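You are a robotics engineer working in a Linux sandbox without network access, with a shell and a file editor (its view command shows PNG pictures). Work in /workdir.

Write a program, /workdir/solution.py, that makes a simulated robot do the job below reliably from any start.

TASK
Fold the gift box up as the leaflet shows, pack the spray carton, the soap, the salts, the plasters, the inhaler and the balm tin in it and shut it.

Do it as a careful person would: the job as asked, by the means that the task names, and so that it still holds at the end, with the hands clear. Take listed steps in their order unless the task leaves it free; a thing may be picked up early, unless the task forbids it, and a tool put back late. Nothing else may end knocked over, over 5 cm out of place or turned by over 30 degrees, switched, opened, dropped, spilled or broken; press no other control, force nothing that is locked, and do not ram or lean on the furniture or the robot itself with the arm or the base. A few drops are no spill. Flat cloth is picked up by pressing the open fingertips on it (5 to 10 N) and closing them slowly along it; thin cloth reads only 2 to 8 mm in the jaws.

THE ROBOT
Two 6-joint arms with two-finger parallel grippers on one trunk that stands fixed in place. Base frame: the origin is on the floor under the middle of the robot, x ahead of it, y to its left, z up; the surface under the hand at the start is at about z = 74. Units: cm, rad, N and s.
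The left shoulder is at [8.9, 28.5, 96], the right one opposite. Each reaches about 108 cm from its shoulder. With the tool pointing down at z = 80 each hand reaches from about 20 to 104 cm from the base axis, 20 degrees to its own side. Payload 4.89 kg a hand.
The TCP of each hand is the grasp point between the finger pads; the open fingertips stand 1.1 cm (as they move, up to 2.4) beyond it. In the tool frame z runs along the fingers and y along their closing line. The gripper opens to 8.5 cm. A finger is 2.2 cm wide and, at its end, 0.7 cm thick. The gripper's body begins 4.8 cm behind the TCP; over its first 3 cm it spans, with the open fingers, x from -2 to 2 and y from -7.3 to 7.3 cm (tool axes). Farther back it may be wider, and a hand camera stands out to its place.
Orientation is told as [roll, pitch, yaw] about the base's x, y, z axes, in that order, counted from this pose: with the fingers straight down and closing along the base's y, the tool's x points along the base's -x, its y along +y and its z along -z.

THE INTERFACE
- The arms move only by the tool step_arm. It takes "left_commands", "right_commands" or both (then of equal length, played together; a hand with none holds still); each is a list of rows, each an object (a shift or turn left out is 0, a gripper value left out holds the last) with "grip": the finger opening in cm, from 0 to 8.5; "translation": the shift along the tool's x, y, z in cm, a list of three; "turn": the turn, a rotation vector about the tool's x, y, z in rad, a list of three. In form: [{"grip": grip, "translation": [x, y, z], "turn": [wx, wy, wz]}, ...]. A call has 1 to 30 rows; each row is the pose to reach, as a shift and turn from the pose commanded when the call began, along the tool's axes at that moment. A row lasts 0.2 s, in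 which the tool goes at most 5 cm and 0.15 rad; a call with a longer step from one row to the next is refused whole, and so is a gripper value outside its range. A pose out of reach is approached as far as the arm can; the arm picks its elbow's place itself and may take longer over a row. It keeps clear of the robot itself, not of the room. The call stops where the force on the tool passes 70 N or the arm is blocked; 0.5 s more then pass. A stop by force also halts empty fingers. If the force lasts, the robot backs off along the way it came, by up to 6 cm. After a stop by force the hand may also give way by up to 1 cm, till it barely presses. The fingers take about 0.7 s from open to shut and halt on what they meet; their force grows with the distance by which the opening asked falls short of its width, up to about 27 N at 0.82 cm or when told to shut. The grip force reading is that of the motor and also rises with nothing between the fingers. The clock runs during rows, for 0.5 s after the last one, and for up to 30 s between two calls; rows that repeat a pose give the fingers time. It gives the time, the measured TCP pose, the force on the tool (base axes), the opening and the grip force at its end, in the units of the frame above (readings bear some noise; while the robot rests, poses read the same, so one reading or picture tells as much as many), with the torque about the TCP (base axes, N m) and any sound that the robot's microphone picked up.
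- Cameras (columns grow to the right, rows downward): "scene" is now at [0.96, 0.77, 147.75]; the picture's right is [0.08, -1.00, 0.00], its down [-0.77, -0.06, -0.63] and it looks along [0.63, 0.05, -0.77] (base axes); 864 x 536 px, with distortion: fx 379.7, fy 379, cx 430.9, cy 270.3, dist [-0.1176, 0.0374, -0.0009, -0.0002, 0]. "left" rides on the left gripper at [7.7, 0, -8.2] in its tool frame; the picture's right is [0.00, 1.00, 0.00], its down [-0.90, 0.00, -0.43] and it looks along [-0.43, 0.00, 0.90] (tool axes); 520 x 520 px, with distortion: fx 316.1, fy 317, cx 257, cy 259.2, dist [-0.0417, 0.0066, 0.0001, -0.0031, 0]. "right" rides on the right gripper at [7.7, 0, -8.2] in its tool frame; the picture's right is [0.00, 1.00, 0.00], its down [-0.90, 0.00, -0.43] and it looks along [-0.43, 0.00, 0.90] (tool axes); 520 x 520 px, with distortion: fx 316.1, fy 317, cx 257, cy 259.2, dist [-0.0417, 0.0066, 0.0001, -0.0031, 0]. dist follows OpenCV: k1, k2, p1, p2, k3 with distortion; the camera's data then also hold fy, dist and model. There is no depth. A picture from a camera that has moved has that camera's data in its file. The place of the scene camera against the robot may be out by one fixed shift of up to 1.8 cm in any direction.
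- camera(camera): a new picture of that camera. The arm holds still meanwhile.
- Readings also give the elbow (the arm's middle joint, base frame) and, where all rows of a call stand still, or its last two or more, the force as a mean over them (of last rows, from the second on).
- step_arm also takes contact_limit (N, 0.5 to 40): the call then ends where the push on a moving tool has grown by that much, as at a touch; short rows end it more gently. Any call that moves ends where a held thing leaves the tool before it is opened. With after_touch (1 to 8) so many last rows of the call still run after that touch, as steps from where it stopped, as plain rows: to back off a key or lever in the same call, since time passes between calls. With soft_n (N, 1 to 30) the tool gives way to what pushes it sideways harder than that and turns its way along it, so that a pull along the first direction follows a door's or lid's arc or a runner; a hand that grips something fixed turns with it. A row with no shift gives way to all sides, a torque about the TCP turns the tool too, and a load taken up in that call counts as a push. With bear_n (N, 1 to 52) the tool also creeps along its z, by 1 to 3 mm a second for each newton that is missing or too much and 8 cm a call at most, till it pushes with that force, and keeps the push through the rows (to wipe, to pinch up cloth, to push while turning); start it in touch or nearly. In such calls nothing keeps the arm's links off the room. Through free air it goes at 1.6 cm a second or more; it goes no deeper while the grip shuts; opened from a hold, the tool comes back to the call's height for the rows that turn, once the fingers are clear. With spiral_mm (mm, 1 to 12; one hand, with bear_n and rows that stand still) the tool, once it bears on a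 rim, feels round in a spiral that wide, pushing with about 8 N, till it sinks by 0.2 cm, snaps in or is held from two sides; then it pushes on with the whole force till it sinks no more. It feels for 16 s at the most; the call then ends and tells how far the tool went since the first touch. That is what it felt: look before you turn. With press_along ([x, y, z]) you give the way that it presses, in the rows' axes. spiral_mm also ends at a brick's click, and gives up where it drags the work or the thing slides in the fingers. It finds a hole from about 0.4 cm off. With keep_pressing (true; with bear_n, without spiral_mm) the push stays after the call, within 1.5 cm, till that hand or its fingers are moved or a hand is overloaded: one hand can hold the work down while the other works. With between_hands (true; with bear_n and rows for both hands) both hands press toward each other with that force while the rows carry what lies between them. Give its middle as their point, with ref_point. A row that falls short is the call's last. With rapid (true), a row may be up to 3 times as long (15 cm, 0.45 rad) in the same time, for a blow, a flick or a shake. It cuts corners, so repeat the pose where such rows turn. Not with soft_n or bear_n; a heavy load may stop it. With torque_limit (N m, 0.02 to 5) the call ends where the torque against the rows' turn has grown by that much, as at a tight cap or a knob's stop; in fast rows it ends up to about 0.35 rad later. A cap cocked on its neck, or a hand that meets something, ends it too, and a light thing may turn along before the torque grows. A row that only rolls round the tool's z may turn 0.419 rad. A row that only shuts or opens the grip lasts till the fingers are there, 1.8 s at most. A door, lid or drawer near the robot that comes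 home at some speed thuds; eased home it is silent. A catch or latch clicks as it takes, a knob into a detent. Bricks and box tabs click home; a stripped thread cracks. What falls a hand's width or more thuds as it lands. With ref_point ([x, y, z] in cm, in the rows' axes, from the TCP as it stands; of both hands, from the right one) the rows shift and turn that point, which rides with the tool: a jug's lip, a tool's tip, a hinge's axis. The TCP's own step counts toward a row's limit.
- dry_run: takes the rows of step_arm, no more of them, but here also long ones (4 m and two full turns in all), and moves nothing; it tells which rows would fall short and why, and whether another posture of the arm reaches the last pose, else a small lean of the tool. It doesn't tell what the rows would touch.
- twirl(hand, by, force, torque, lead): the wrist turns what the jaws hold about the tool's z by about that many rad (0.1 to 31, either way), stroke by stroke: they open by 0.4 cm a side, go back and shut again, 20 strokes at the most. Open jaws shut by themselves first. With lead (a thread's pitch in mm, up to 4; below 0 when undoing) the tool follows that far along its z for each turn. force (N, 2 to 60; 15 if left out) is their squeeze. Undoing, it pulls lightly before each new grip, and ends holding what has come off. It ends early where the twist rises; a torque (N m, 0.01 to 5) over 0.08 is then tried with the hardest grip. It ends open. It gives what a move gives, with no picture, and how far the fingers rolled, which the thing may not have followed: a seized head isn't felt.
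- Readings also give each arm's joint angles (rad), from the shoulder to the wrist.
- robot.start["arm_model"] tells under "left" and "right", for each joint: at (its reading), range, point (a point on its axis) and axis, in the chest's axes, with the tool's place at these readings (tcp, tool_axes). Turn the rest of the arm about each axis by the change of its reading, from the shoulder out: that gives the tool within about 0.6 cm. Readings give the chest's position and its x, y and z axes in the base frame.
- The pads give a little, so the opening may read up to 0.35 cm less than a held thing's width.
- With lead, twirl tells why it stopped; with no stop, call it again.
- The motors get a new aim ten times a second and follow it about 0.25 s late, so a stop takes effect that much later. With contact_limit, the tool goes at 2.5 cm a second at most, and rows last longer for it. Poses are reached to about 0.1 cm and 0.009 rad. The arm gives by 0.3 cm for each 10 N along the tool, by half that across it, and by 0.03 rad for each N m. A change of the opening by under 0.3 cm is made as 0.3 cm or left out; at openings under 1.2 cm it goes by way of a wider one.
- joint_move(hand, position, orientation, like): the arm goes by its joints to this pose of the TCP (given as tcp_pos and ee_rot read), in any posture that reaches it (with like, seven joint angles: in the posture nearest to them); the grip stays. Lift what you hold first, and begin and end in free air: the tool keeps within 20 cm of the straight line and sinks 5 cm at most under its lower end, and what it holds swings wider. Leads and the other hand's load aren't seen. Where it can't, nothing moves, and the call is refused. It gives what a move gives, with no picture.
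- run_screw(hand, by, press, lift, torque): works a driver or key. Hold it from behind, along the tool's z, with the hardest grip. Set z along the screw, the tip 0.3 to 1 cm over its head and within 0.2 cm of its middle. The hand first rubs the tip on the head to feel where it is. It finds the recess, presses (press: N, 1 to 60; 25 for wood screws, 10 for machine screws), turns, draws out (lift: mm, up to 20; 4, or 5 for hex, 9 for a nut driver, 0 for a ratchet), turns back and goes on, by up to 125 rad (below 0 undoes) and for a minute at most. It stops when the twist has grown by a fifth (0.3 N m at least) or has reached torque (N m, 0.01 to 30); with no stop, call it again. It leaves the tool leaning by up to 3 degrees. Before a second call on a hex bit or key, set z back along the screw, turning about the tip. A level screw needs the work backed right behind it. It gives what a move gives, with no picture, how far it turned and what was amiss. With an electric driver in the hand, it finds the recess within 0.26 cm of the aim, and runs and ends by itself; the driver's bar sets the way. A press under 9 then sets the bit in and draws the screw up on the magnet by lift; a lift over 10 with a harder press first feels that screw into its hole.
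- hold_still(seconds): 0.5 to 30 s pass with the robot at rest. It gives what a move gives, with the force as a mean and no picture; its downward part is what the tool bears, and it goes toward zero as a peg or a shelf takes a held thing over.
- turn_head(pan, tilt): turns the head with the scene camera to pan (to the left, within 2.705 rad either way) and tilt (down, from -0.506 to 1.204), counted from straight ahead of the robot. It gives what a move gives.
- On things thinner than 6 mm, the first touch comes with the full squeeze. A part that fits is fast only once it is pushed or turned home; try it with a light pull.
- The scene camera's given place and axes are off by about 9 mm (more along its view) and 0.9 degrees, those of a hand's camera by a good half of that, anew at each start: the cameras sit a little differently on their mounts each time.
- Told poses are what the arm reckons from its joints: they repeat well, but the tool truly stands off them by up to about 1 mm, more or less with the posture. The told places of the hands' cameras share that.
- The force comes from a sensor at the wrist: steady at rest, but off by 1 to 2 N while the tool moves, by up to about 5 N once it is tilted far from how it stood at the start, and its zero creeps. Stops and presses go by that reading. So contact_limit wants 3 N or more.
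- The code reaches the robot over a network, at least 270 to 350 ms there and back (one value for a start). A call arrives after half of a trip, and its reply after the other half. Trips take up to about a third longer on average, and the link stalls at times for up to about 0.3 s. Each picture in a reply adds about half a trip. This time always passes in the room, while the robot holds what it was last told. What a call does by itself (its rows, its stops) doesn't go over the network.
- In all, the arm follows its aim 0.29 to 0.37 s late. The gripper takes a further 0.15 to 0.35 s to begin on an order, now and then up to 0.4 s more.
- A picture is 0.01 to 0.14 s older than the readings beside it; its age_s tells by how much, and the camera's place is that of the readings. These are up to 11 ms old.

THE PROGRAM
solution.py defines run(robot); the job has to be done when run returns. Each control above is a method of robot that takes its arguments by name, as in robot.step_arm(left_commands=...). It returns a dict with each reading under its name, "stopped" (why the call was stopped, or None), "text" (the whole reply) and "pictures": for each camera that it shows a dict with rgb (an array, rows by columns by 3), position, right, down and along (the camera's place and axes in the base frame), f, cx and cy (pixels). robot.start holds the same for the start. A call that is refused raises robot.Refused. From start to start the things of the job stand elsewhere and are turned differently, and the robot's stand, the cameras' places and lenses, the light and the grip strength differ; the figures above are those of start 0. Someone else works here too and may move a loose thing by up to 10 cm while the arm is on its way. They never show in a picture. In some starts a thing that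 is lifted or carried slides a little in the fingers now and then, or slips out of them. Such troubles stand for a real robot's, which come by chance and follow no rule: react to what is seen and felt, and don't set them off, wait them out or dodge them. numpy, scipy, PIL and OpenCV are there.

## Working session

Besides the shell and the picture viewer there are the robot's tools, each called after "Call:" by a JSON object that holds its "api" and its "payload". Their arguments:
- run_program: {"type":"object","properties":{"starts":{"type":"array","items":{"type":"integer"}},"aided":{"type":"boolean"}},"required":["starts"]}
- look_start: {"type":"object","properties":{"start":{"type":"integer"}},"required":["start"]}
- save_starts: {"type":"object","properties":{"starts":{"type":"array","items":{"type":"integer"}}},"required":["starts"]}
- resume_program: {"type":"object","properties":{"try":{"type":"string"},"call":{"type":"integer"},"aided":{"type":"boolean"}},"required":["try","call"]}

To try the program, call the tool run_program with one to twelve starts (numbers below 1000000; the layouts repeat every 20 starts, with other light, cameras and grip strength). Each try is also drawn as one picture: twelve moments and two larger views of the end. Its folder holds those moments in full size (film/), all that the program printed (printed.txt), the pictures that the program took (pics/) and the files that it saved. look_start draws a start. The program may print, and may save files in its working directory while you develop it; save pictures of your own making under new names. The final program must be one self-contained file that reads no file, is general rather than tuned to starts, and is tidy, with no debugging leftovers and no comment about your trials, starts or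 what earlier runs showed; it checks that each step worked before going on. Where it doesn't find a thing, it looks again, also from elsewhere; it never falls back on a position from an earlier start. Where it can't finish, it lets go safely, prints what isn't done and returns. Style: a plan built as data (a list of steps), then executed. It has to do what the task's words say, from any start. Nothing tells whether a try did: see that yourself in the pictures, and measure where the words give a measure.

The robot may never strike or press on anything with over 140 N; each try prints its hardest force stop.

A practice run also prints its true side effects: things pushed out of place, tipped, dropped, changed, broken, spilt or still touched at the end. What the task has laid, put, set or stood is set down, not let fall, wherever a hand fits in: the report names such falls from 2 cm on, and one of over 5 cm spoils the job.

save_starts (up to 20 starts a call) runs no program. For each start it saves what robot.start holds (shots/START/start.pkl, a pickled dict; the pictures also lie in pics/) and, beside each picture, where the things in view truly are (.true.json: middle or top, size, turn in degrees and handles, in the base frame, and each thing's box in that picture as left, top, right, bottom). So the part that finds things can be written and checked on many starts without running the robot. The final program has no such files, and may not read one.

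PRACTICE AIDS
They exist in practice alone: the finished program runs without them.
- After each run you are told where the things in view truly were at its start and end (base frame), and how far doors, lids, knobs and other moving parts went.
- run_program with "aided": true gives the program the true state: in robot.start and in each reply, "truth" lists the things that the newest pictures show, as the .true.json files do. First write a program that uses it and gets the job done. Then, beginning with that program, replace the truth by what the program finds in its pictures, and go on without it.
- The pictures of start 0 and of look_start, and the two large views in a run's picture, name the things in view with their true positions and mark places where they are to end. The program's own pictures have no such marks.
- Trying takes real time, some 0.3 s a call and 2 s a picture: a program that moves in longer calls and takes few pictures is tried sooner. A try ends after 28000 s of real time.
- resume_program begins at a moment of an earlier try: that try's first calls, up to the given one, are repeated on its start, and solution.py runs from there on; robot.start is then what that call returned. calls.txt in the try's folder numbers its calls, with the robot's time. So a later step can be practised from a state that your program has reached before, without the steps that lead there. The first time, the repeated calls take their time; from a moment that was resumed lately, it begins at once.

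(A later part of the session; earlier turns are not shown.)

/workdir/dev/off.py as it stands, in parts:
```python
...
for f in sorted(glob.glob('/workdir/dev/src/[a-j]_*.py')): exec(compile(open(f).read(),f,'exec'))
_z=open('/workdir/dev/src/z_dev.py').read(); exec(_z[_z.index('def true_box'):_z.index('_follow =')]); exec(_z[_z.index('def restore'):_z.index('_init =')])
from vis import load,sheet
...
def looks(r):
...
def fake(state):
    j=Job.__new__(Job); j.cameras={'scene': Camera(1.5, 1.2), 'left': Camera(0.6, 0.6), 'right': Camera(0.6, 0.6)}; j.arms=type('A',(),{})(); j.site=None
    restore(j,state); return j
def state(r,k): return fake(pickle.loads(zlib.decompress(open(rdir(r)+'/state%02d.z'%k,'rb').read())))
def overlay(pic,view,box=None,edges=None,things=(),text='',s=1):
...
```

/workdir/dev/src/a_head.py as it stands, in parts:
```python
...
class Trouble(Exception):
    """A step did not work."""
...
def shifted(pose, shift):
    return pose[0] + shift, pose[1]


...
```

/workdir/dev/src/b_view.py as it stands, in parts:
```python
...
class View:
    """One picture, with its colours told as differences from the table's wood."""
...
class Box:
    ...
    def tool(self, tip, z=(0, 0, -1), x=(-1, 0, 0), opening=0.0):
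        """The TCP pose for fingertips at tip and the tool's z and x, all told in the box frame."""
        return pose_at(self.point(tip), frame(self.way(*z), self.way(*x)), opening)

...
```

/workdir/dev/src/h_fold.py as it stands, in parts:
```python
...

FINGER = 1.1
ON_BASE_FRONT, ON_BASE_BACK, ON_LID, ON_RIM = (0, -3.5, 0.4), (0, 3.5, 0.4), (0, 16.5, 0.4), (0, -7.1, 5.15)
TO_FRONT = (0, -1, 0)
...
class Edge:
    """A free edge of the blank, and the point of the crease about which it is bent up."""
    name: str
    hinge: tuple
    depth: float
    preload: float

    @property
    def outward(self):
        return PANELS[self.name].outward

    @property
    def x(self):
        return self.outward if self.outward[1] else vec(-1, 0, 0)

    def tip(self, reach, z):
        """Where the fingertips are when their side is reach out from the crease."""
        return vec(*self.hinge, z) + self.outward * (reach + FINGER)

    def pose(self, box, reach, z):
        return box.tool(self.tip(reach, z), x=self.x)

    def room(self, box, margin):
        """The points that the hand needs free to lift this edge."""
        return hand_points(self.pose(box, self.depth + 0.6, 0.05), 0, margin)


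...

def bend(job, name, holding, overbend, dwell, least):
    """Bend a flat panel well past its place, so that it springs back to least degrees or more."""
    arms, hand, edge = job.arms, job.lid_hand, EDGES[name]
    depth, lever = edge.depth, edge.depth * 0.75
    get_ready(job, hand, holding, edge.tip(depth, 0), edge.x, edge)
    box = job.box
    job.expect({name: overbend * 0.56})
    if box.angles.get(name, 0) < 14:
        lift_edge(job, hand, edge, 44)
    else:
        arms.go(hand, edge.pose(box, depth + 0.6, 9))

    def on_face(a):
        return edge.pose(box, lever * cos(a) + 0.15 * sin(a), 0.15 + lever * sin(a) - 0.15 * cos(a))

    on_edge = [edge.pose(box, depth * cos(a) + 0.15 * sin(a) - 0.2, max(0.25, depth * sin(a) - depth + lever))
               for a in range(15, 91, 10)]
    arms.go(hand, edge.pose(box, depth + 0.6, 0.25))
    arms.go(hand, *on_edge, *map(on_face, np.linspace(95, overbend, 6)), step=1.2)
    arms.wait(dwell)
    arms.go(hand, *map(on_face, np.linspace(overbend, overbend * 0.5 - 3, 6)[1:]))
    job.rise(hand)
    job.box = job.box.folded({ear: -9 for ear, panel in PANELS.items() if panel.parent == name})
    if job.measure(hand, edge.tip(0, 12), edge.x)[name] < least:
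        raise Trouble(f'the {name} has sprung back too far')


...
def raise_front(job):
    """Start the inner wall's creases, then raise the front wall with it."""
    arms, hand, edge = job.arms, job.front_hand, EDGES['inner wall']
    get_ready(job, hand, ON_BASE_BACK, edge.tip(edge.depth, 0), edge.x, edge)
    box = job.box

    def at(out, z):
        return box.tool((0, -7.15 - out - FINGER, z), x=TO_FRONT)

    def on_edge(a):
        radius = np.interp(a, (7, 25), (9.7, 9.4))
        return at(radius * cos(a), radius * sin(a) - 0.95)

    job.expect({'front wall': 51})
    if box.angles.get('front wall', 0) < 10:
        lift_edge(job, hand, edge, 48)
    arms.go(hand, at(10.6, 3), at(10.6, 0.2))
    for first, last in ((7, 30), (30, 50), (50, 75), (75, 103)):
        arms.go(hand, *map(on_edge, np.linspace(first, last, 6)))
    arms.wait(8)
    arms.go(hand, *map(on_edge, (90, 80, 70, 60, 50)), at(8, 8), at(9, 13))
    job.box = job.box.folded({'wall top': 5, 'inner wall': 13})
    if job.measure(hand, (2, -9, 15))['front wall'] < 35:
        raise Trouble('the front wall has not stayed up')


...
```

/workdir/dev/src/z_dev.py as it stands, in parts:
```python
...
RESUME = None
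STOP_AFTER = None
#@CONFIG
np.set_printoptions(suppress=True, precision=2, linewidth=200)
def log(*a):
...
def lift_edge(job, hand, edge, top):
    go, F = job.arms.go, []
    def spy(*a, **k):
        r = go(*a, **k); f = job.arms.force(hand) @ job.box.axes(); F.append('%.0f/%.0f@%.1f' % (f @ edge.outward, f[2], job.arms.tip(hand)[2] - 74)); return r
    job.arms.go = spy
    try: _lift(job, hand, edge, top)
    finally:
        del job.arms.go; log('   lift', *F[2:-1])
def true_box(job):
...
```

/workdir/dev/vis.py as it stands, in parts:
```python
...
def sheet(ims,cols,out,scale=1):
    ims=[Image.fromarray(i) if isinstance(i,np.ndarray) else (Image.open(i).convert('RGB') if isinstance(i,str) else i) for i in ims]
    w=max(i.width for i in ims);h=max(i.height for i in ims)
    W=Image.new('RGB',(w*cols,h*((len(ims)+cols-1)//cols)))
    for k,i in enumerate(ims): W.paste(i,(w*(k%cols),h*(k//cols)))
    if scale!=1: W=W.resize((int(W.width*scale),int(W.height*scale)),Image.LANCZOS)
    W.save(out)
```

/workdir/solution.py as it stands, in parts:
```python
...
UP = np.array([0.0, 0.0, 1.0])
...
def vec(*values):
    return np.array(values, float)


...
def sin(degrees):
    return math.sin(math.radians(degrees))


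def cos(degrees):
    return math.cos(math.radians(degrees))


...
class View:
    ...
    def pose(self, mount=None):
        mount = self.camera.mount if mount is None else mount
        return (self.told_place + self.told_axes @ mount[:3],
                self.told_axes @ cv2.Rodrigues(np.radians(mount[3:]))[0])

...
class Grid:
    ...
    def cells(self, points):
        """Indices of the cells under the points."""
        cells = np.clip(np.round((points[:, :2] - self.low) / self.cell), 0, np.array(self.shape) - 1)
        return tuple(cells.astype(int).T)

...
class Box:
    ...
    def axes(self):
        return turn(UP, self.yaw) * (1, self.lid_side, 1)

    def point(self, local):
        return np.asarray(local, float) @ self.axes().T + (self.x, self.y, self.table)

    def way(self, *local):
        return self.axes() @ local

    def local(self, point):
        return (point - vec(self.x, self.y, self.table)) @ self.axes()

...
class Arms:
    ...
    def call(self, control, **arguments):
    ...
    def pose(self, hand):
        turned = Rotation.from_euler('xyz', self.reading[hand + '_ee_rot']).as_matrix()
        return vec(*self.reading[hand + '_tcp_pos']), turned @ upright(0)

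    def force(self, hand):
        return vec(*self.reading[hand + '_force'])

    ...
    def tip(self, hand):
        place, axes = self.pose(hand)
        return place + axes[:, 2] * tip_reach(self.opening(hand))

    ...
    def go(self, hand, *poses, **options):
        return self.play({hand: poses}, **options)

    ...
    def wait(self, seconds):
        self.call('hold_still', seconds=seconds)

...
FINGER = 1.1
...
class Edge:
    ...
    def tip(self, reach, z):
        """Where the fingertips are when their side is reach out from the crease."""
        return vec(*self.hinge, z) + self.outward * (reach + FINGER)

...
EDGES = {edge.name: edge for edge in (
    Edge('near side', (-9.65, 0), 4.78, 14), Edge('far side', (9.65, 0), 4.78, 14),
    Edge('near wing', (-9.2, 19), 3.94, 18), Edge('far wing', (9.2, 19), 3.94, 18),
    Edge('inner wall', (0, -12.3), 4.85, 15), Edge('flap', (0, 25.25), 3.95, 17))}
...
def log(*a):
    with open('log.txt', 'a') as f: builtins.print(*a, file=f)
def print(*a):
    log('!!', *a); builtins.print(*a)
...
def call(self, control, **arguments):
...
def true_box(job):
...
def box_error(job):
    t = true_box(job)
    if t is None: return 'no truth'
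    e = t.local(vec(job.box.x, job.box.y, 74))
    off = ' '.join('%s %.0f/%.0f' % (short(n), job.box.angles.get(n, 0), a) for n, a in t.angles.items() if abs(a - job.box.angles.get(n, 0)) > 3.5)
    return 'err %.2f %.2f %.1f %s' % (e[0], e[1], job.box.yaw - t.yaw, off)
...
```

```bash
cd /workdir/dev; ./sm 6 | cut -c1-230 | sed 's/stopped in row/row/; s/the force on the tool passed its limit at//; s/(the readings.*//'; grep -h "lift" ../runs/047_start{11,14}/log.txt | cut -c1-120
```

```text
== 047_start9
  table 73.98 err -0.03 0.07 -0.2  
  3@45 !! fold the near side up: the finger has slipped off the near side lift 15/9@0.0 12/-1@0.1 13/-2@1.0 17/1@1.9 0/-1@2.7
  4@88 !! fold the far side up: the finger has slipped off the far side lift 13/2@0.1 14/-0@0.4 -0/-0@1.3
  angles 11 5 87 -1 0 87 87 87 88 89 87 86 51 105 99 52 36 89 91 72 | last 24@402
== 047_start10
  table 73.97 err 0.18 0.03 -0.2  [
  20@295 placed 312 inhal True 0.18 0.00 [-0.01 -0.23  0.03] tilt 0
  angles 85 85 88 87 87 89 85 85 49 100 100 53 38 89 91 73 | last 24@362
== 047_start11
  table 73.97 err -0.13 -0.19 0.4  
  15@182 stop 187 row 11 (right hand):  70 N (the readin 
  15@182 !! fold the near wing in: row 11 (right hand):  70 N 
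  15@182 stop 201 row 7 (right hand):  70 N (the reading 
  15@182 !! fold the near wing in: row 7 (right hand):  70 N 
  15@182 stop 215 row 11 (right hand):  70 N (the readin 
  15@182 !! fold the near wing in: row 11 (right hand):  70 N 
  15@182 stop 216 row 1 (right hand):  70 N (the reading 
  15@182 !! row 1 (right hand):  70 N 
  15@182 stop 228 row 10 (right hand):  70 N (the readin 
  15@182 !! fold the near wing in: row 10 (right hand):  70 N 
  15@182 stop 242 row 10 (right hand):  70 N (the readin 
  15@182 !! fold the near wing in: row 10 (right hand):  70 N 
  15@182 stop 243 row 2 (right hand):  70 N (the reading 
  15@182 !! row 2 (right hand):  70 N 
  15@182 !! Not done: fold the near wing in; fold the flap in; raise the back wall and the lid; pack the soap; pack the balm tin; pack the inhaler; pack the plasters; pack the sal 
  angles 85 86 87 88 87 88 86 85 49 100 2 -1 -0 -2 -1 -2 -1 -1 | last 15@182
== 047_start12
  table 73.98 err -0.01 -0.09 -0.1 
  angles 85 86 87 86 86 87 85 85 50 100 98 53 35 90 90 74 | last 24@355
== 047_start13
  table 74.00 err -0.06 -0.17 0.2  
  3@20 !! fold the near side up: the finger has slipped off the near side lift 13/8@0.0 11/-1@0.2 13/-2@1.0 15/1@1.9 0/-0@2.6
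  3@20 pic 41 ok 131 3 err -0.05 -0.19 -0.0 ns 15/6 | ns=15
  4@62 !! fold the far side up: the finger has slipped off the far side lift 18/0@0.0 16/-1@0.4 1/0@1.3
  4@62 !! fold the far side up: the finger has slipped off the far side lift 19/4@0.0 19/-1@0.3 1/-0@1.2
  4@62 !! fold the far side up: the finger has slipped off the far side lift 16/3@0.0 17/-1@0.3 0/-1@1.2
  4@62 !! fold the far side up: the finger has slipped off the far side lift 19/1@0.0 17/-1@0.4 16/-1@1.3 1/0@2.1
  16@287 !! fold the flap in: the finger has slipped off the flap lift 25/6@0.0 23/-1@0.2 13/-1@1.1 1/-0@1.8
  21@394 stop 404 row 6 (right hand): the held thing left the tool; the commanded pose is now the 
  21@394 !! pack the plasters: it has slipped out of the fingers 
  21@394 !! the plasters is not in the fingers 
  angles 15 6 85 -1 1 -0 1 -0 1 5 8 87 86 88 89 88 86 85 51 105 98 2 -1 54 38 89 91 86 | last 24@457
== 047_start14
  table 74.03 err 0.04 0.06 -0.2  [
  3@33 stop 43 row 12 (right hand):  70 N (the readin 
  3@33 !! fold the near side up: row 12 (right hand):  70 N 
  3@33 pic 50 ok 135 2 err 0.10 0.06 -0.3 ns 8/0 | ns=8
  4@71 !! fold the far side up: the finger has slipped off the far side lift 15/1@0.0 15/-1@0.5 13/-0@1.4 -0/-0@2.1
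  15@227 stop 232 row 10 (right hand):  70 N (the readin 
  15@227 !! fold the near wing in: row 10 (right hand):  70 N 
  15@227 stop 246 row 11 (right hand):  70 N (the readin 
  15@227 !! fold the near wing in: row 11 (right hand):  70 N 
  15@227 stop 260 row 13 (right hand):  70 N (the readin 
  15@227 !! fold the near wing in: row 13 (right hand):  70 N 
  15@227 stop 274 row 9 (right hand):  70 N (the reading 
  15@227 !! fold the near wing in: row 9 (right hand):  70 N 
  15@227 stop 288 row 8 (right hand):  70 N (the reading 
  15@227 !! fold the near wing in: row 8 (right hand):  70 N 
  15@227 !! Not done: fold the near wing in; fold the flap in; raise the back wall and the lid; pack the soap; pack the balm tin; pack the inhaler; pack the plasters; pack the sal 
  angles 8 1 86 -0 1 86 87 87 88 88 86 87 50 99 -2 -3 1 -2 -2 -3 -2 -3 | last 15@227
   lift 14/9@-0.0 10/-1@0.2 12/-2@1.0 15/2@1.9 18/7@2.7 15/8@3.3
   lift 14/1@0.0 15/-1@0.4 14/-2@1.3 14/1@2.2 15/7@3.1 13/6@3.3
   lift 13/4@-0.0 13/0@0.4 15/1@1.3 15/4@2.2 13/6@3.1 15/8@3.6
   lift 19/0@0.0 19/-0@0.5 17/-1@1.1 20/4@1.9 16/8@2.6
   lift
   lift
   lift
   lift
   lift
   lift
   lift 18/10@-0.0 15/-0@0.2 14/-1@1.1 17/2@2.0 18/8@2.9 9/3@3.2 8/3@3.1
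   lift 15/1@0.0 15/-1@0.5 13/-0@1.4 -0/-0@2.1
   lift 15/1@0.0 15/1@0.5 15/0@1.4 13/3@2.4 12/6@3.3
   lift 22/11@0.0 18/-0@0.2 16/1@1.2 17/3@2.2 17/7@3.1 8/3@3.5
   lift 21/1@0.1 20/0@0.5 17/0@1.2 16/4@2.0 16/8@2.7
   lift
   lift
   lift
   lift
   lift
```

```bash
cd /workdir/dev; cat > t_a.py <<'EOF'
from off import *
for r,k in (('047_start11',15),('047_start14',15),('047_start14',3),('047_start9',3),('047_start12',3),('044_start2',3),('044_start2',15),('047_start11',3)):
    j=state(r,k); e=EDGES['near wing' if k==15 else 'near side']; p=j.box.point(e.tip(e.depth-FINGER,0))
    print(r,k,p,j.site.behind_edge[j.site.grid.cells(p[None])])
EOF
python3 t_a.py; ./mk dev stop=4 from=047_start13:4; cat >> ../solution.py <<'EOF'

def lift_edge(job, hand, edge, top):
    arms, box, depth = job.arms, job.box, edge.depth
    def rep(tag):
        arms.call('camera', camera=hand); t = true_box(job); a = t.angles.get(edge.name, np.nan)
        p = box.local(arms.tip(hand)); r = (p - vec(*edge.hinge, 0)) @ edge.outward - FINGER; z = p[2] - 0.15
        f = arms.force(hand) @ box.axes()
        log('  %s t %.1f a %.1f along %.2f thick %.3f  f %.1f %.1f z %.3f' % (tag, arms.reading['t'], a, r * cos(a) + z * sin(a), z * cos(a) - r * sin(a), f @ edge.outward, f[2], p[2]), box_error(job)[:20])
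    for pre, A in ((14, 8), (24, 8), (8, 8)):
        arms.go(hand, edge.pose(box, depth + 0.55, 9), edge.pose(box, depth + 0.55, 3.6))
        arms.go(hand, edge.pose(box, depth + 0.55, 0.55), step=0.5, touch=8)
        reach = depth - pre * 0.045
        arms.go(hand, *[edge.pose(box, depth + 0.55, -0.2)] * 3, step=0.15); rep('down')
        arms.go(hand, *[edge.pose(box, r, -0.2) for r in (reach, reach)], step=0.15); rep('pre%d' % pre)
        arms.go(hand, *[edge.pose(box, reach * cos(a) + 0.15 * sin(a), reach * sin(a) - 0.05) for a in np.linspace(0, A, 5)[1:]]); rep('up')
        for _ in range(4): arms.wait(2); rep('wait')
        arms.go(hand, edge.pose(box, depth + 1.5, 0.6), edge.pose(box, depth + 1.5, 0.6)); rep('off')
    raise SystemExit
EOF
```

```text
047_start11 15 [ 30.92 -25.03  73.97] [1.02]
047_start14 15 [ 37.61 -29.29  74.03] [8.15]
047_start14 3 [ 32.13 -10.5   74.03] [2.48]
047_start9 3 [41.26  0.75 73.98] [6.63]
047_start12 3 [42.55  6.67 73.98] [2.94]
044_start2 3 [ 32.48 -14.57  73.95] [2.75]
044_start2 15 [34.37  8.39 73.95] [4.42]
047_start11 3 [38.56 -7.28 73.97] [8.82]
047_start13 call 62
```

Call:
{"api": "resume_program", "payload": {"try": "047_start13", "call": 62, "aided": true}}

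```text
start 13: the program ran to its end; ended at 237 s after 56 calls; force stops 0; side effects: gift box is still touched; picture: runs/048_start13/film.png
truly, at the start (base frame, cm): gift box middle [59.9, -2.7, 74.1], turned 15.0 degrees; spray carton middle [73.8, 37.6, 75.6], turned 119.0 degrees; gift box inside top [59.9, -2.6, 74.3], turned 15.0 degrees; soap middle [85.3, 33.6, 75.0], turned 48.0 degrees; salts middle [61.2, -31.4, 75.1], turned -95.0 degrees; plasters middle [81.9, -28.3, 74.8], turned 45.0 degrees; inhaler middle [49.6, -31.0, 75.1], turned -116.0 degrees; balm tin middle [61.2, 32.1, 74.9], turned -145.0 degrees; gift box inner wall middle [63.9, -17.2, 74.1], turned to 0.0 degrees (shut 90.0, open 0.0); gift box wall top middle [63.2, -14.6, 74.1], turned to -0.0 degrees (shut 90.0, open 0.0); gift box left front ear middle [50.9, -15.3, 74.1], turned to -0.0 degrees (shut 90.0, open 0.0); gift box front wall middle [62.5, -12.0, 74.1], turned to -0.0 degrees (shut 90.0, open 0.0); gift box right lid wing middle [65.5, 18.4, 74.1], turned to 0.0 degrees (shut 90.0, open 0.0); gift box lid flap middle [52.7, 23.5, 74.1], turned to 0.0 degrees (shut 90.0, open 0.0); gift box lid middle [55.0, 15.2, 74.1], turned to 0.0 degrees (shut 90.0, open 0.0); gift box right back ear middle [69.0, 9.6, 74.1], turned to 0.0 degrees (shut 90.0, open 0.0)
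truly, at the end (base frame, cm): gift box middle [60.3, -2.7, 74.1], turned 16.0 degrees; spray carton middle [73.8, 37.6, 75.6], turned 119.0 degrees; gift box inside top [60.3, -2.6, 74.3], turned 16.0 degrees; salts middle [61.2, -31.4, 75.1], turned -95.0 degrees; inhaler middle [49.6, -31.0, 75.1], turned -116.0 degrees; balm tin middle [61.2, 32.1, 74.9], turned -145.0 degrees; gift box front wall middle [62.9, -12.0, 74.2], turned to 0.1 degrees (shut 90.0, open 0.0); gift box right side middle [71.9, 0.5, 74.2], turned to 1.0 degrees (shut 90.0, open 0.0); gift box wall top middle [63.7, -14.6, 74.2], turned to -0.0 degrees (shut 90.0, open 0.0); gift box inner wall middle [64.4, -17.2, 74.2], turned to -0.0 degrees (shut 90.0, open 0.0); gift box left side middle [50.8, -5.4, 76.6], turned to 85.5 degrees (shut 90.0, open 0.0); gift box right front ear middle [74.6, -8.8, 74.2], turned to 0.0 degrees (shut 90.0, open 0.0); gift box left front ear middle [53.1, -14.9, 76.5], turned to -8.4 degrees (shut 90.0, open 0.0); gift box right back ear middle [69.3, 9.7, 74.2], turned to 0.0 degrees (shut 90.0, open 0.0); box leaflet middle [89.6, 3.7, 87.3], turned -91.0 degrees; gift box back wall middle [57.7, 6.5, 74.1], turned to 0.1 degrees (shut 90.0, open 0.0)
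truly, parts that move: gift box inner wall turns from 90 (shut) to 0 (open) degrees: 0 at the start, 0 to 0 on the way, -0 at the end; gift box wall top turns from 90 (shut) to 0 (open) degrees: -0 at the start, -0 to -0 on the way, -0 at the end; gift box left front ear turns from 90 (shut) to 0 (open) degrees: -0 at the start, -20.9 to -0 on the way, -8.4 at the end; gift box front wall turns from 90 (shut) to 0 (open) degrees: -0 at the start, -0 to 0.1 on the way, 0.1 at the end; gift box right lid wing turns from 90 (shut) to 0 (open) degrees: 0 at the start, 0 to 0 on the way, 0 at the end; gift box lid flap turns from 90 (shut) to 0 (open) degrees: 0 at the start, 0 to 0 on the way, -0 at the end; gift box lid turns from 90 (shut) to 0 (open) degrees: 0 at the start, 0 to 0 on the way, -0 at the end; gift box right back ear turns from 90 (shut) to 0 (open) degrees: 0 at the start, 0 to 0 on the way, 0 at the end
```

```bash
cd /workdir/dev; ./lg 1
```

```text
== 048_start13
4 fold the far side up: call 62 t 149
   pic 64 ok 85 0 err -0.05 -0.14 0.1 
  down t 159.8 a 0.1 along 5.33 thick -0.179  f -0.4 4.2 z -0.020 err -0.05 -0.14 0.1 
  pre14 t 163.1 a 0.0 along 4.85 thick -0.120  f 17.6 2.1 z 0.030 err -0.05 -0.14 0.1 
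  up t 165.4 a 7.3 along 4.77 thick -0.137  f 14.8 -1.8 z 0.620 err -0.05 -0.14 -0.5
  wait t 168.7 a 7.3 along 4.75 thick -0.134  f 14.1 -1.6 z 0.620 err -0.05 -0.14 -0.5
  wait t 172.0 a 7.6 along 4.74 thick -0.157  f 13.3 -1.5 z 0.620 err -0.05 -0.14 -0.5
  wait t 175.3 a 7.6 along 4.72 thick -0.136  f 13.4 -2.0 z 0.640 err 0.05 -0.17 -0.5 
  wait t 178.6 a 7.6 along 4.69 thick -0.141  f 13.3 -2.0 z 0.630 err 0.05 -0.17 -0.5 
  off t 180.4 a 0.4 along 6.21 thick 0.437  f -0.0 -0.6 z 0.630 err 0.05 -0.17 -0.5 
  down t 187.7 a 0.4 along 5.31 thick -0.197  f -1.3 3.4 z -0.010 err 0.05 -0.17 -0.5 
  pre24 t 191.6 a 0.4 along 4.64 thick -0.162  f 23.9 0.4 z 0.021 err 0.05 -0.17 -0.6 
  up t 193.8 a 8.3 along 4.58 thick -0.162  f 22.3 -1.3 z 0.651 err 0.14 -0.20 -1.2 
  wait t 197.1 a 8.3 along 4.55 thick -0.128  f 21.9 -0.4 z 0.681 err 0.14 -0.20 -1.2 
  wait t 200.4 a 8.3 along 4.52 thick -0.123  f 21.0 -0.5 z 0.681 err 0.14 -0.20 -1.2 
  wait t 203.7 a 8.3 along 4.50 thick -0.120  f 20.7 -0.2 z 0.681 err 0.26 -0.13 -1.2 
  wait t 207.0 a 8.2 along 4.48 thick -0.119  f 20.1 -0.2 z 0.670 err 0.26 -0.13 -1.2 
  off t 208.9 a 0.5 along 6.22 thick 0.406  f 0.2 -0.4 z 0.610 err 0.26 -0.13 -1.2 
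  down t 216.1 a 0.5 along 5.28 thick -0.206  f -1.3 3.8 z -0.010 err 0.14 -0.20 -1.2 
  pre8 t 219.2 a 0.4 along 4.57 thick -0.162  f 4.6 3.0 z 0.020 err 0.14 -0.20 -1.2 
  up t 221.4 a 4.8 along 4.56 thick -0.022  f 5.5 -1.5 z 0.510 err 0.14 -0.20 -1.2 
  wait t 224.8 a 1.0 along 4.38 thick 0.364  f 0.3 -0.5 z 0.590 err 0.14 -0.20 -1.2 
  wait t 228.1 a 1.0 along 4.39 thick 0.363  f 0.3 -0.4 z 0.590 err 0.14 -0.20 -1.2 
  wait t 231.4 a 1.0 along 4.39 thick 0.363  f 0.5 -0.3 z 0.590 err 0.14 -0.20 -1.2 
  wait t 234.7 a 1.0 along 4.39 thick 0.353  f 0.6 -0.4 z 0.580 err 0.14 -0.20 -1.2 
  off t 236.6 a 1.0 along 6.25 thick 0.381  f -0.2 -1.1 z 0.640 err 0.14 -0.20 -1.2 
```

```bash
cd /workdir/dev; cat > /tmp/head.py <<'EOF'

def lift_edge(job, hand, edge, top):
    arms, box, depth = job.arms, job.box, edge.depth
    def rep(tag):
        arms.call('camera', camera=hand); t = true_box(job); a = t.angles.get(edge.name, np.nan)
        p = box.local(arms.tip(hand)); r = (p - vec(*edge.hinge, 0)) @ edge.outward - FINGER; z = p[2] - 0.15
        f = arms.force(hand) @ box.axes(); lean = math.degrees(arms.pose(hand)[1][:, 2] @ box.way(*edge.outward))
        log('  %s t %.1f a %.1f along %.2f thick %.3f  f %.1f %.1f %.1f z %.3f lean %.1f' % (tag, arms.reading['t'], a, r * cos(a) + z * sin(a), z * cos(a) - r * sin(a), f @ edge.outward, f @ np.cross(UP, edge.outward), f[2], p[2], lean), box_error(job)[:20])
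        return f @ edge.outward
EOF
./mk dev stop=4 from=047_start13:4; cat /tmp/head.py >> ../solution.py; cat >> ../solution.py <<'EOF'
    for pre in (14,):
        arms.go(hand, edge.pose(box, depth + 0.55, 9), edge.pose(box, depth + 0.55, 3.6))
        arms.go(hand, edge.pose(box, depth + 0.55, 0.55), step=0.5, touch=8)
        reach = depth - pre * 0.045
        arms.go(hand, *[edge.pose(box, r, -0.2) for r in (depth + 0.55, depth + 0.55, reach, reach)], step=0.15); rep('pre%d' % pre)
        for a in np.arange(3, 46, 2.5):
            arms.go(hand, edge.pose(box, reach * cos(a) + 0.15 * sin(a), reach * sin(a) - 0.05))
            if rep('up') < 2: break
    raise SystemExit
EOF
```

```text
047_start13 call 62
```

Call:
{"api": "resume_program", "payload": {"try": "047_start13", "call": 62, "aided": true}}

```text
start 13: the program ran to its end; ended at 175 s after 22 calls; force stops 0; side effects: gift box is still touched; picture: runs/049_start13/film.png
truly, at the start (base frame, cm): gift box middle [59.9, -2.7, 74.1], turned 15.0 degrees; spray carton middle [73.8, 37.6, 75.6], turned 119.0 degrees; gift box inside top [59.9, -2.6, 74.3], turned 15.0 degrees; soap middle [85.3, 33.6, 75.0], turned 48.0 degrees; salts middle [61.2, -31.4, 75.1], turned -95.0 degrees; plasters middle [81.9, -28.3, 74.8], turned 45.0 degrees; inhaler middle [49.6, -31.0, 75.1], turned -116.0 degrees; balm tin middle [61.2, 32.1, 74.9], turned -145.0 degrees; gift box inner wall middle [63.9, -17.2, 74.1], turned to 0.0 degrees (shut 90.0, open 0.0); gift box wall top middle [63.2, -14.6, 74.1], turned to -0.0 degrees (shut 90.0, open 0.0); gift box left front ear middle [50.9, -15.3, 74.1], turned to -0.0 degrees (shut 90.0, open 0.0); gift box front wall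 middle [62.5, -12.0, 74.1], turned to -0.0 degrees (shut 90.0, open 0.0); gift box right lid wing middle [65.5, 18.4, 74.1], turned to 0.0 degrees (shut 90.0, open 0.0); gift box lid flap middle [52.7, 23.5, 74.1], turned to 0.0 degrees (shut 90.0, open 0.0); gift box lid middle [55.0, 15.2, 74.1], turned to 0.0 degrees (shut 90.0, open 0.0); gift box right back ear middle [69.0, 9.6, 74.1], turned to 0.0 degrees (shut 90.0, open 0.0)
truly, at the end (base frame, cm): gift box middle [60.4, -2.7, 74.1], turned 15.0 degrees; spray carton middle [73.8, 37.6, 75.6], turned 119.0 degrees; gift box inside top [60.4, -2.6, 74.3], turned 15.0 degrees; salts middle [61.2, -31.4, 75.1], turned -95.0 degrees; inhaler middle [49.6, -31.0, 75.1], turned -116.0 degrees; balm tin middle [61.2, 32.1, 74.9], turned -145.0 degrees; gift box right side middle [72.1, 0.4, 74.1], turned to 0.0 degrees (shut 90.0, open 0.0); gift box front wall middle [62.9, -12.0, 74.2], turned to 0.1 degrees (shut 90.0, open 0.0); gift box wall top middle [63.6, -14.6, 74.2], turned to -0.0 degrees (shut 90.0, open 0.0); gift box inner wall middle [64.3, -17.2, 74.2], turned to -0.0 degrees (shut 90.0, open 0.0); gift box right front ear middle [74.6, -9.0, 74.2], turned to 0.0 degrees (shut 90.0, open 0.0); gift box right back ear middle [69.6, 9.6, 74.2], turned to 0.0 degrees (shut 90.0, open 0.0); gift box left side middle [50.9, -5.3, 76.6], turned to 85.5 degrees (shut 90.0, open 0.0); gift box left front ear middle [53.0, -14.8, 76.5], turned to -8.4 degrees (shut 90.0, open 0.0); gift box back wall middle [57.9, 6.5, 74.1], turned to 0.1 degrees (shut 90.0, open 0.0); box leaflet middle [89.6, 3.7, 87.3], turned -91.0 degrees
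truly, parts that move: gift box inner wall turns from 90 (shut) to 0 (open) degrees: 0 at the start, 0 to 0 on the way, -0 at the end; gift box wall top turns from 90 (shut) to 0 (open) degrees: -0 at the start, -0 to -0 on the way, -0 at the end; gift box left front ear turns from 90 (shut) to 0 (open) degrees: -0 at the start, -8.4 to -0 on the way, -8.4 at the end; gift box front wall turns from 90 (shut) to 0 (open) degrees: -0 at the start, -0 to 0.1 on the way, 0.1 at the end; gift box right lid wing turns from 90 (shut) to 0 (open) degrees: 0 at the start, 0 to 0 on the way, 0 at the end; gift box lid flap turns from 90 (shut) to 0 (open) degrees: 0 at the start, 0 to 0 on the way, 0 at the end; gift box lid turns from 90 (shut) to 0 (open) degrees: 0 at the start, 0 to 0 on the way, 0 at the end; gift box right back ear turns from 90 (shut) to 0 (open) degrees: 0 at the start, 0 to 0 on the way, 0 at the end
```

```bash
cd /workdir/dev; ./lg 1
```

```text
== 049_start13
4 fold the far side up: call 62 t 149
   pic 64 ok 85 0 err -0.05 -0.14 0.1 
  pre14 t 161.4 a 0.0 along 4.82 thick -0.170  f 19.5 -1.2 1.6 z -0.020 lean 1.0 err -0.05 -0.14 0.1 
  up t 163.1 a 3.2 along 4.77 thick -0.146  f 18.2 -0.5 -1.0 z 0.270 lean 1.0 err -0.05 -0.14 -0.4
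  up t 164.8 a 5.0 along 4.74 thick -0.144  f 16.1 0.2 -0.6 z 0.420 lean 0.9 err -0.05 -0.14 -0.4
  up t 166.5 a 7.2 along 4.74 thick -0.135  f 16.0 0.4 -0.8 z 0.610 lean 0.9 err -0.05 -0.14 -0.4
  up t 168.1 a 9.1 along 4.69 thick -0.143  f 15.2 -0.2 -1.0 z 0.750 lean 0.9 err 0.05 -0.17 -0.4 
  up t 169.8 a 11.3 along 4.70 thick -0.124  f 13.8 1.3 -1.6 z 0.950 lean 0.8 err 0.05 -0.17 -0.4 
  up t 171.4 a 14.2 along 4.67 thick -0.109  f 15.3 -0.3 -0.8 z 1.190 lean 0.9 err 0.05 -0.17 -0.4 
  up t 173.1 a 14.8 along 4.66 thick -0.033  f 13.8 0.9 -0.7 z 1.310 lean 0.7 err 0.05 -0.17 -0.4 
  up t 174.8 a 0.0 along 3.91 thick 1.310  f 0.7 0.1 -0.1 z 1.460 lean -0.1 err 0.05 -0.17 -0.4 
```

```bash
cd /workdir/dev; sed -n '226,234p' ../runs/047_start14/calls.txt | cut -c1-220; sed -n '39,44p' ../runs/047_start14/calls.txt | cut -c1-220; cat > t_a.py <<'EOF'
from off import *
ims=[]
for r,cs in (('047_start14',(39,229,243)),('047_start11',(184,198))):
    L=looks(r)
    for c in cs:
        l=[l for l in L if l['call']<=c][-1]; j=fake(l['state']); v=View(l['pic'],j.cameras[l['camera']])
        ims.append(overlay(l['pic'],v,j.box,text='%s %d'%(r,l['call'])))
sheet(ims,3,'/tmp/a.png',0.9)
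EOF
python3 t_a.py
```

```text
226 579.9 s step_arm
227 580.2 s camera
228 585.3 s step_arm
229 585.6 s camera
230 587.9 s step_arm
231 590.2 s step_arm
232 593.0 s step_arm
233 594.5 s step_arm
234 595.9 s hold_still
39 85.1 s step_arm
40 85.5 s camera
41 87.6 s step_arm
42 90.0 s step_arm
43 93.3 s step_arm
44 94.8 s step_arm
```

View /tmp/a.png

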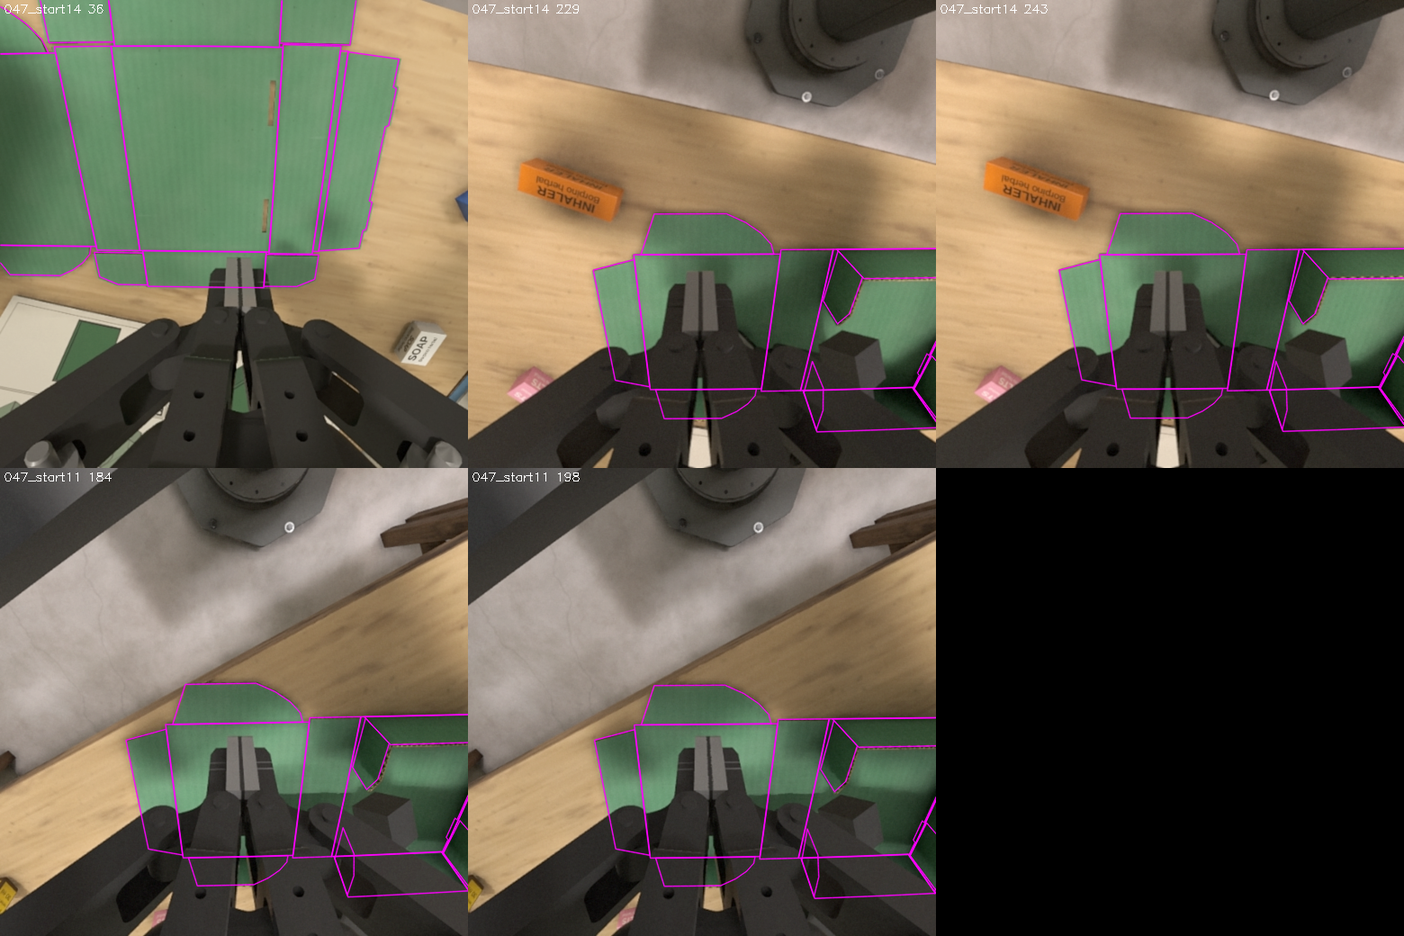

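```bash
cd /workdir/dev; python3 - <<'EOF'
p='src/h_fold.py'; s=open(p).read()
a=s.index('def lift_edge('); b=s.index('def bend(')
s=s[:a]+'''def lift_edge(job, hand, edge, top):
    """Start a crease: a corner of the fingertips grips the edge by pushing it toward the crease, and rises.

    Once the edge is off the table, the other corner steps in below it, where it cannot slide off.
    """
    arms, box, depth = job.arms, job.box, edge.depth
    outward = box.way(*edge.outward)

    def at(reach, z, roll=0.0, swivel=6.0):
        sideways, up = edge.sideways * cos(roll) - UP * sin(roll), UP * cos(roll) + edge.sideways * sin(roll)
        out, along = edge.outward * cos(swivel) - sideways * sin(swivel), sideways * cos(swivel) + edge.outward * sin(swivel)
        corner = vec(*edge.hinge, z) + edge.outward * (reach + max(0.0, -2 * PAD * sin(swivel)))
        return box.tool(corner + FINGER * out + PAD * along, -up, out * (edge.x @ edge.outward))

    def on_arc(a, *turns):
        return at(reach * cos(a) + 0.1 * sin(a), floor + reach * sin(a), *turns)

    arms.go(hand, at(depth + 0.55, 9), at(depth + 0.55, 3.6))
    if arms.go(hand, at(depth + 0.55, 0.55), step=0.5, touch=8):
        raise Trouble(f'something is in the way beside the {edge.name}')
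    unloaded = arms.force(hand)
    arms.go(hand, at(depth + 0.55, -0.25), step=0.15)
    floor = 0.08 + max(-0.08, box.local(arms.tip(hand))[2])
    if not arms.go(hand, at(depth + 0.55, floor), at(depth - 0.8, floor), step=0.1, touch=4):
        raise Trouble(f'the finger does not find the edge of the {edge.name}')
    touched = (arms.tip(hand) - box.point((*edge.hinge, 0))) @ outward - FINGER - PAD * sin(6)
    reach, angle = touched - edge.preload * 0.04, 35 / depth
    arms.go(hand, at(touched - 0.2, floor), on_arc(2), on_arc(angle, 14), on_arc(angle, 14, 0), on_arc(angle, 14, -4), step=0.15)
    for goal in (20, 33, top):
        push = (arms.force(hand) - unloaded) @ (outward * cos(angle) + UP * sin(angle))
        if push < 2:
            break
        reach -= np.clip((edge.preload - push) * 0.04, -0.3, 0.3)
        arms.go(hand, *[on_arc(a, 14, -4) for a in np.linspace(angle, goal, 5)[1:]])
        angle = goal
    arms.go(hand, shifted(arms.aim[hand], outward * 1.5), edge.pose(box, depth + 0.6, reach * sin(angle)))
    if angle < 30:
        raise Trouble(f'the finger has slipped off the {edge.name}')


'''+s[b:]
s=s.replace('FINGER = 1.1\n','FINGER, PAD = 1.1, 0.65\n')
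s=s.replace('''    def tip(self, reach, z):''','''    @property
    def sideways(self):
        return vec(-1, 0, 0) if self.outward[1] else vec(0, 1, 0)

    def tip(self, reach, z):''')
s=s.replace('lift_edge(job, hand, edge, 44)','lift_edge(job, hand, edge, 47)').replace('lift_edge(job, hand, edge, 48)','lift_edge(job, hand, edge, 52)')
open(p,'w').write(s)
p='src/z_dev.py'; s=open(p).read()
a=s.index('    def spy('); b=s.index('    job.arms.go = spy')
s=s[:a]+'''    def spy(*a, **k):
        r = go(*a, **k); f = job.arms.force(hand) @ job.box.axes(); p = job.box.local(job.arms.tip(hand))
        F.append('%.0f/%.0f@%.2f,%.2f' % (f @ edge.outward, f[2], (p - vec(*edge.hinge, 0)) @ edge.outward - FINGER, p[2]))
        if TRUE_LIFT and len(F) > 3: job.arms.call('camera', camera=hand); F[-1] += '(%.1f)' % true_box(job).angles.get(edge.name, np.nan)
        return r
'''+s[b:]
s=s.replace('STOP_AFTER = None\n','STOP_AFTER = None\nTRUE_LIFT = False\n',1)
open(p,'w').write(s)
s=open('mk').read().replace("    if 'from' in o:","    if 'lift' in o: c+='TRUE_LIFT = True\\n'\n    if 'from' in o:"); open('mk','w').write(s)
EOF
./mk dev stop=4 from=047_start13:4 lift=1
```

```text
047_start13 call 62
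```

Call:
{"api": "resume_program", "payload": {"try": "047_start13", "call": 62, "aided": true}}

```text
start 13: the program ran to its end; ended at 248 s after 44 calls; force stops 0; side effects: gift box is still touched; picture: runs/050_start13/film.png
truly, at the start (base frame, cm): gift box middle [59.9, -2.7, 74.1], turned 15.0 degrees; spray carton middle [73.8, 37.6, 75.6], turned 119.0 degrees; gift box inside top [59.9, -2.6, 74.3], turned 15.0 degrees; soap middle [85.3, 33.6, 75.0], turned 48.0 degrees; salts middle [61.2, -31.4, 75.1], turned -95.0 degrees; plasters middle [81.9, -28.3, 74.8], turned 45.0 degrees; inhaler middle [49.6, -31.0, 75.1], turned -116.0 degrees; balm tin middle [61.2, 32.1, 74.9], turned -145.0 degrees; gift box inner wall middle [63.9, -17.2, 74.1], turned to 0.0 degrees (shut 90.0, open 0.0); gift box wall top middle [63.2, -14.6, 74.1], turned to -0.0 degrees (shut 90.0, open 0.0); gift box left front ear middle [50.9, -15.3, 74.1], turned to -0.0 degrees (shut 90.0, open 0.0); gift box front wall middle [62.5, -12.0, 74.1], turned to -0.0 degrees (shut 90.0, open 0.0); gift box right lid wing middle [65.5, 18.4, 74.1], turned to 0.0 degrees (shut 90.0, open 0.0); gift box lid flap middle [52.7, 23.5, 74.1], turned to 0.0 degrees (shut 90.0, open 0.0); gift box lid middle [55.0, 15.2, 74.1], turned to 0.0 degrees (shut 90.0, open 0.0); gift box right back ear middle [69.0, 9.6, 74.1], turned to 0.0 degrees (shut 90.0, open 0.0)
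truly, at the end (base frame, cm): gift box middle [60.5, -2.7, 74.1], turned 15.0 degrees; spray carton middle [73.8, 37.6, 75.6], turned 119.0 degrees; gift box inside top [60.5, -2.6, 74.3], turned 15.0 degrees; soap middle [85.3, 33.6, 75.0], turned 48.0 degrees; salts middle [61.2, -31.4, 75.1], turned -95.0 degrees; inhaler middle [49.6, -31.0, 75.1], turned -116.0 degrees; balm tin middle [61.2, 32.1, 74.9], turned -145.0 degrees; gift box front wall middle [63.0, -12.0, 74.2], turned to 0.1 degrees (shut 90.0, open 0.0); gift box wall top middle [63.7, -14.6, 74.2], turned to -0.0 degrees (shut 90.0, open 0.0); gift box inner wall middle [64.4, -17.2, 74.2], turned to -0.0 degrees (shut 90.0, open 0.0); gift box left side middle [51.0, -5.3, 76.6], turned to 85.4 degrees (shut 90.0, open 0.0); gift box right side middle [70.0, -0.2, 76.6], turned to 86.8 degrees (shut 90.0, open 0.0); gift box left front ear middle [53.1, -14.8, 76.5], turned to -8.4 degrees (shut 90.0, open 0.0); gift box right front ear middle [73.1, -9.4, 76.5], turned to -12.0 degrees (shut 90.0, open 0.0); gift box back wall middle [58.1, 6.5, 74.1], turned to 0.1 degrees (shut 90.0, open 0.0); gift box right back ear middle [68.1, 9.1, 76.5], turned to -12.0 degrees (shut 90.0, open 0.0)
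truly, parts that move: gift box inner wall turns from 90 (shut) to 0 (open) degrees: 0 at the start, 0 to 0 on the way, -0 at the end; gift box wall top turns from 90 (shut) to 0 (open) degrees: -0 at the start, -0 to -0 on the way, -0 at the end; gift box left front ear turns from 90 (shut) to 0 (open) degrees: -0 at the start, -8.4 to -0 on the way, -8.4 at the end; gift box front wall turns from 90 (shut) to 0 (open) degrees: -0 at the start, -0 to 0.1 on the way, 0.1 at the end; gift box right lid wing turns from 90 (shut) to 0 (open) degrees: 0 at the start, 0 to 0 on the way, 0 at the end; gift box lid flap turns from 90 (shut) to 0 (open) degrees: 0 at the start, 0 to 0 on the way, 0 at the end; gift box lid turns from 90 (shut) to 0 (open) degrees: 0 at the start, 0 to 0 on the way, 0 at the end; gift box right back ear turns from 90 (shut) to 0 (open) degrees: 0 at the start, -26.3 to 0.1 on the way, -12 at the end
fold the far side up: the finger has slipped off the far side
```

```bash
cd /workdir/dev; ./lg 1; ./mk dev stop=16 from=047_start14:15 lift=1
```

```text
== 050_start13
4 fold the far side up: call 62 t 149
   pic 64 ok 85 0 err -0.05 -0.14 0.1 
   lift -0/5@5.35,-0.03 1/1@4.88,0.12(0.0) 0/1@4.21,0.39(0.0)
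!! fold the far side up: the finger has slipped off the far side
   pic 80 ok 154 4 err -0.04 -0.20 0.3  | fs=-1
   pic 84 ok 86 0 err -0.11 -0.15 0.0  | fs=0
   lift 1/6@5.49,-0.02 1/0@4.94,0.00(0.1) 13/-0@4.86,0.57(7.1) 14/0@4.65,1.49(18.8) 13/3@4.19,2.50(32.0) 13/7@3.47,3.44(46.0)
   pic 106 ok 86 0 err -0.04 -0.16 -0.1  | fs=87
fold the far side up: the finger has slipped off the far side
047_start14 call 227
```

Call:
{"api": "resume_program", "payload": {"try": "047_start14", "call": 227, "aided": true}}

```text
start 14: the program ran to its end; ended at 709 s after 68 calls; force stops 1, the hardest at 70 N; side effects: gift box lid is still touched; picture: runs/051_start14/film.png
truly, at the start (base frame, cm): gift box middle [47.4, -7.6, 74.1], turned -169.0 degrees; spray carton middle [42.0, 22.5, 75.6], turned -38.0 degrees; gift box inside top [47.4, -7.7, 74.3], turned -169.0 degrees; soap middle [62.7, 23.9, 75.0], turned -180.0 degrees; salts middle [62.2, -43.6, 75.1], turned -131.0 degrees; plasters middle [69.7, -37.3, 74.8], turned -59.0 degrees; inhaler middle [37.2, -39.6, 75.1], turned -100.0 degrees; balm tin middle [39.5, 30.9, 74.9], turned 22.0 degrees; gift box left front ear middle [57.2, 4.4, 74.1], turned to -0.0 degrees (shut 90.0, open 0.0); gift box inner wall middle [44.4, 7.1, 74.1], turned to -0.0 degrees (shut 90.0, open 0.0); gift box wall top middle [44.9, 4.5, 74.1], turned to -0.0 degrees (shut 90.0, open 0.0); gift box front wall middle [45.5, 1.8, 74.1], turned to -0.0 degrees (shut 90.0, open 0.0); gift box lid middle [51.1, -25.8, 74.1], turned to -0.0 degrees (shut 90.0, open 0.0); gift box left side middle [59.2, -5.2, 74.1], turned to 0.0 degrees (shut 90.0, open 0.0); gift box lid flap middle [52.8, -34.3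, 74.1], turned to 0.0 degrees (shut 90.0, open 0.0); gift box left lid wing middle [61.9, -23.9, 74.1], turned to 0.0 degrees (shut 90.0, open 0.0)
truly, at the end (base frame, cm): gift box middle [46.9, -7.9, 74.2], turned -168.0 degrees; gift box inside top [47.0, -8.1, 74.3], turned -168.0 degrees; salts middle [62.2, -43.6, 75.1], turned -131.0 degrees; plasters middle [69.7, -37.3, 74.8], turned -59.0 degrees; inhaler middle [37.2, -39.6, 75.1], turned -100.0 degrees; gift box lid middle [50.8, -26.2, 74.1], turned to 0.2 degrees (shut 90.0, open 0.0); gift box back wall middle [48.9, -17.3, 74.1], turned to -0.2 degrees (shut 90.0, open 0.0); gift box right lid wing middle [42.1, -28.3, 75.9], turned to 99.4 degrees (shut 90.0, open 0.0); gift box left lid wing middle [59.6, -24.6, 75.9], turned to 98.7 degrees (shut 90.0, open 0.0); gift box right back ear middle [41.5, -16.2, 76.6], turned to 85.8 degrees (shut 90.0, open 0.0); gift box left back ear middle [55.2, -13.3, 76.6], turned to 86.5 degrees (shut 90.0, open 0.0); gift box lid flap middle [52.4, -33.8, 75.7], turned to 51.7 degrees (shut 90.0, open 0.0); gift box right side middle [37.4, -9.9, 76.6], turned to 88.8 degrees (shut 90.0, open 0.0); gift box left side middle [56.4, -5.9, 76.6], turned to 88.8 degrees (shut 90.0, open 0.0); gift box inner wall middle [45.6, -1.6, 76.7], turned to 97.8 degrees (shut 90.0, open 0.0); gift box wall top middle [45.5, -1.2, 79.0], turned to 81.3 degrees (shut 90.0, open 0.0)
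truly, parts that move: gift box left front ear turns from 90 (shut) to 0 (open) degrees: -0 at the start, -23.1 to 145.7 on the way, 89.6 at the end; gift box inner wall turns from 90 (shut) to 0 (open) degrees: -0 at the start, -0 to 110.8 on the way, 97.8 at the end; gift box wall top turns from 90 (shut) to 0 (open) degrees: -0 at the start, -0 to 97.4 on the way, 81.3 at the end; gift box front wall turns from 90 (shut) to 0 (open) degrees: -0 at the start, -0.1 to 90.6 on the way, 89.5 at the end; gift box lid turns from 90 (shut) to 0 (open) degrees: -0 at the start, -0.2 to 0.2 on the way, 0.2 at the end; gift box left side turns from 90 (shut) to 0 (open) degrees: 0 at the start, 0 to 144.4 on the way, 88.8 at the end; gift box lid flap turns from 90 (shut) to 0 (open) degrees: 0 at the start, 0 to 97.1 on the way, 51.7 at the end; gift box left lid wing turns from 90 (shut) to 0 (open) degrees: 0 at the start, 0 to 168.9 on the way, 98.7 at the end
fold the near wing in: the finger has slipped off the near wing
```

```bash
cd /workdir/dev; ./lg 1
```

```text
== 051_start14
15 fold the near wing in: call 227 t 580
   pic 229 ok 87 2 err 0.28 0.22 -0.7 fbe 90/86
   lift 1/6@4.54,-0.05 0/2@4.58,-0.05(0.4) -0/-1@3.72,0.48(0.3)
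!! fold the near wing in: the finger has slipped off the near wing
   pic 245 ok 178 8 err 0.15 0.18 0.0  | nw=-2
   pic 249 ok 86 2 err 0.28 0.21 -0.5  | nw=-3
   lift 0/5@4.49,-0.06 2/-0@4.04,0.06(1.1) 16/-0@3.83,0.18(3.8) 17/-1@3.67,0.72(11.3) 21/2@3.36,1.43(22.4) 24/9@2.98,2.16(34.1)
   pic 271 ok 114 1 err 0.18 0.16 -0.7  | nw=100
16 fold the flap in: call 271 t 664
   pic 273 ok 71 0 err 0.02 0.18 -0.3 
   lift -0/4@4.61,-0.05 2/0@3.90,0.04(0.5) 21/0@3.81,0.41(6.8) 16/-0@3.69,0.99(15.4) 19/5@3.41,1.77(27.2) 17/10@2.88,2.62(41.6)
   pic 295 ok 80 0 err 0.08 0.14 -0.3  | flap=52
fold the near wing in: the finger has slipped off the near wing
```

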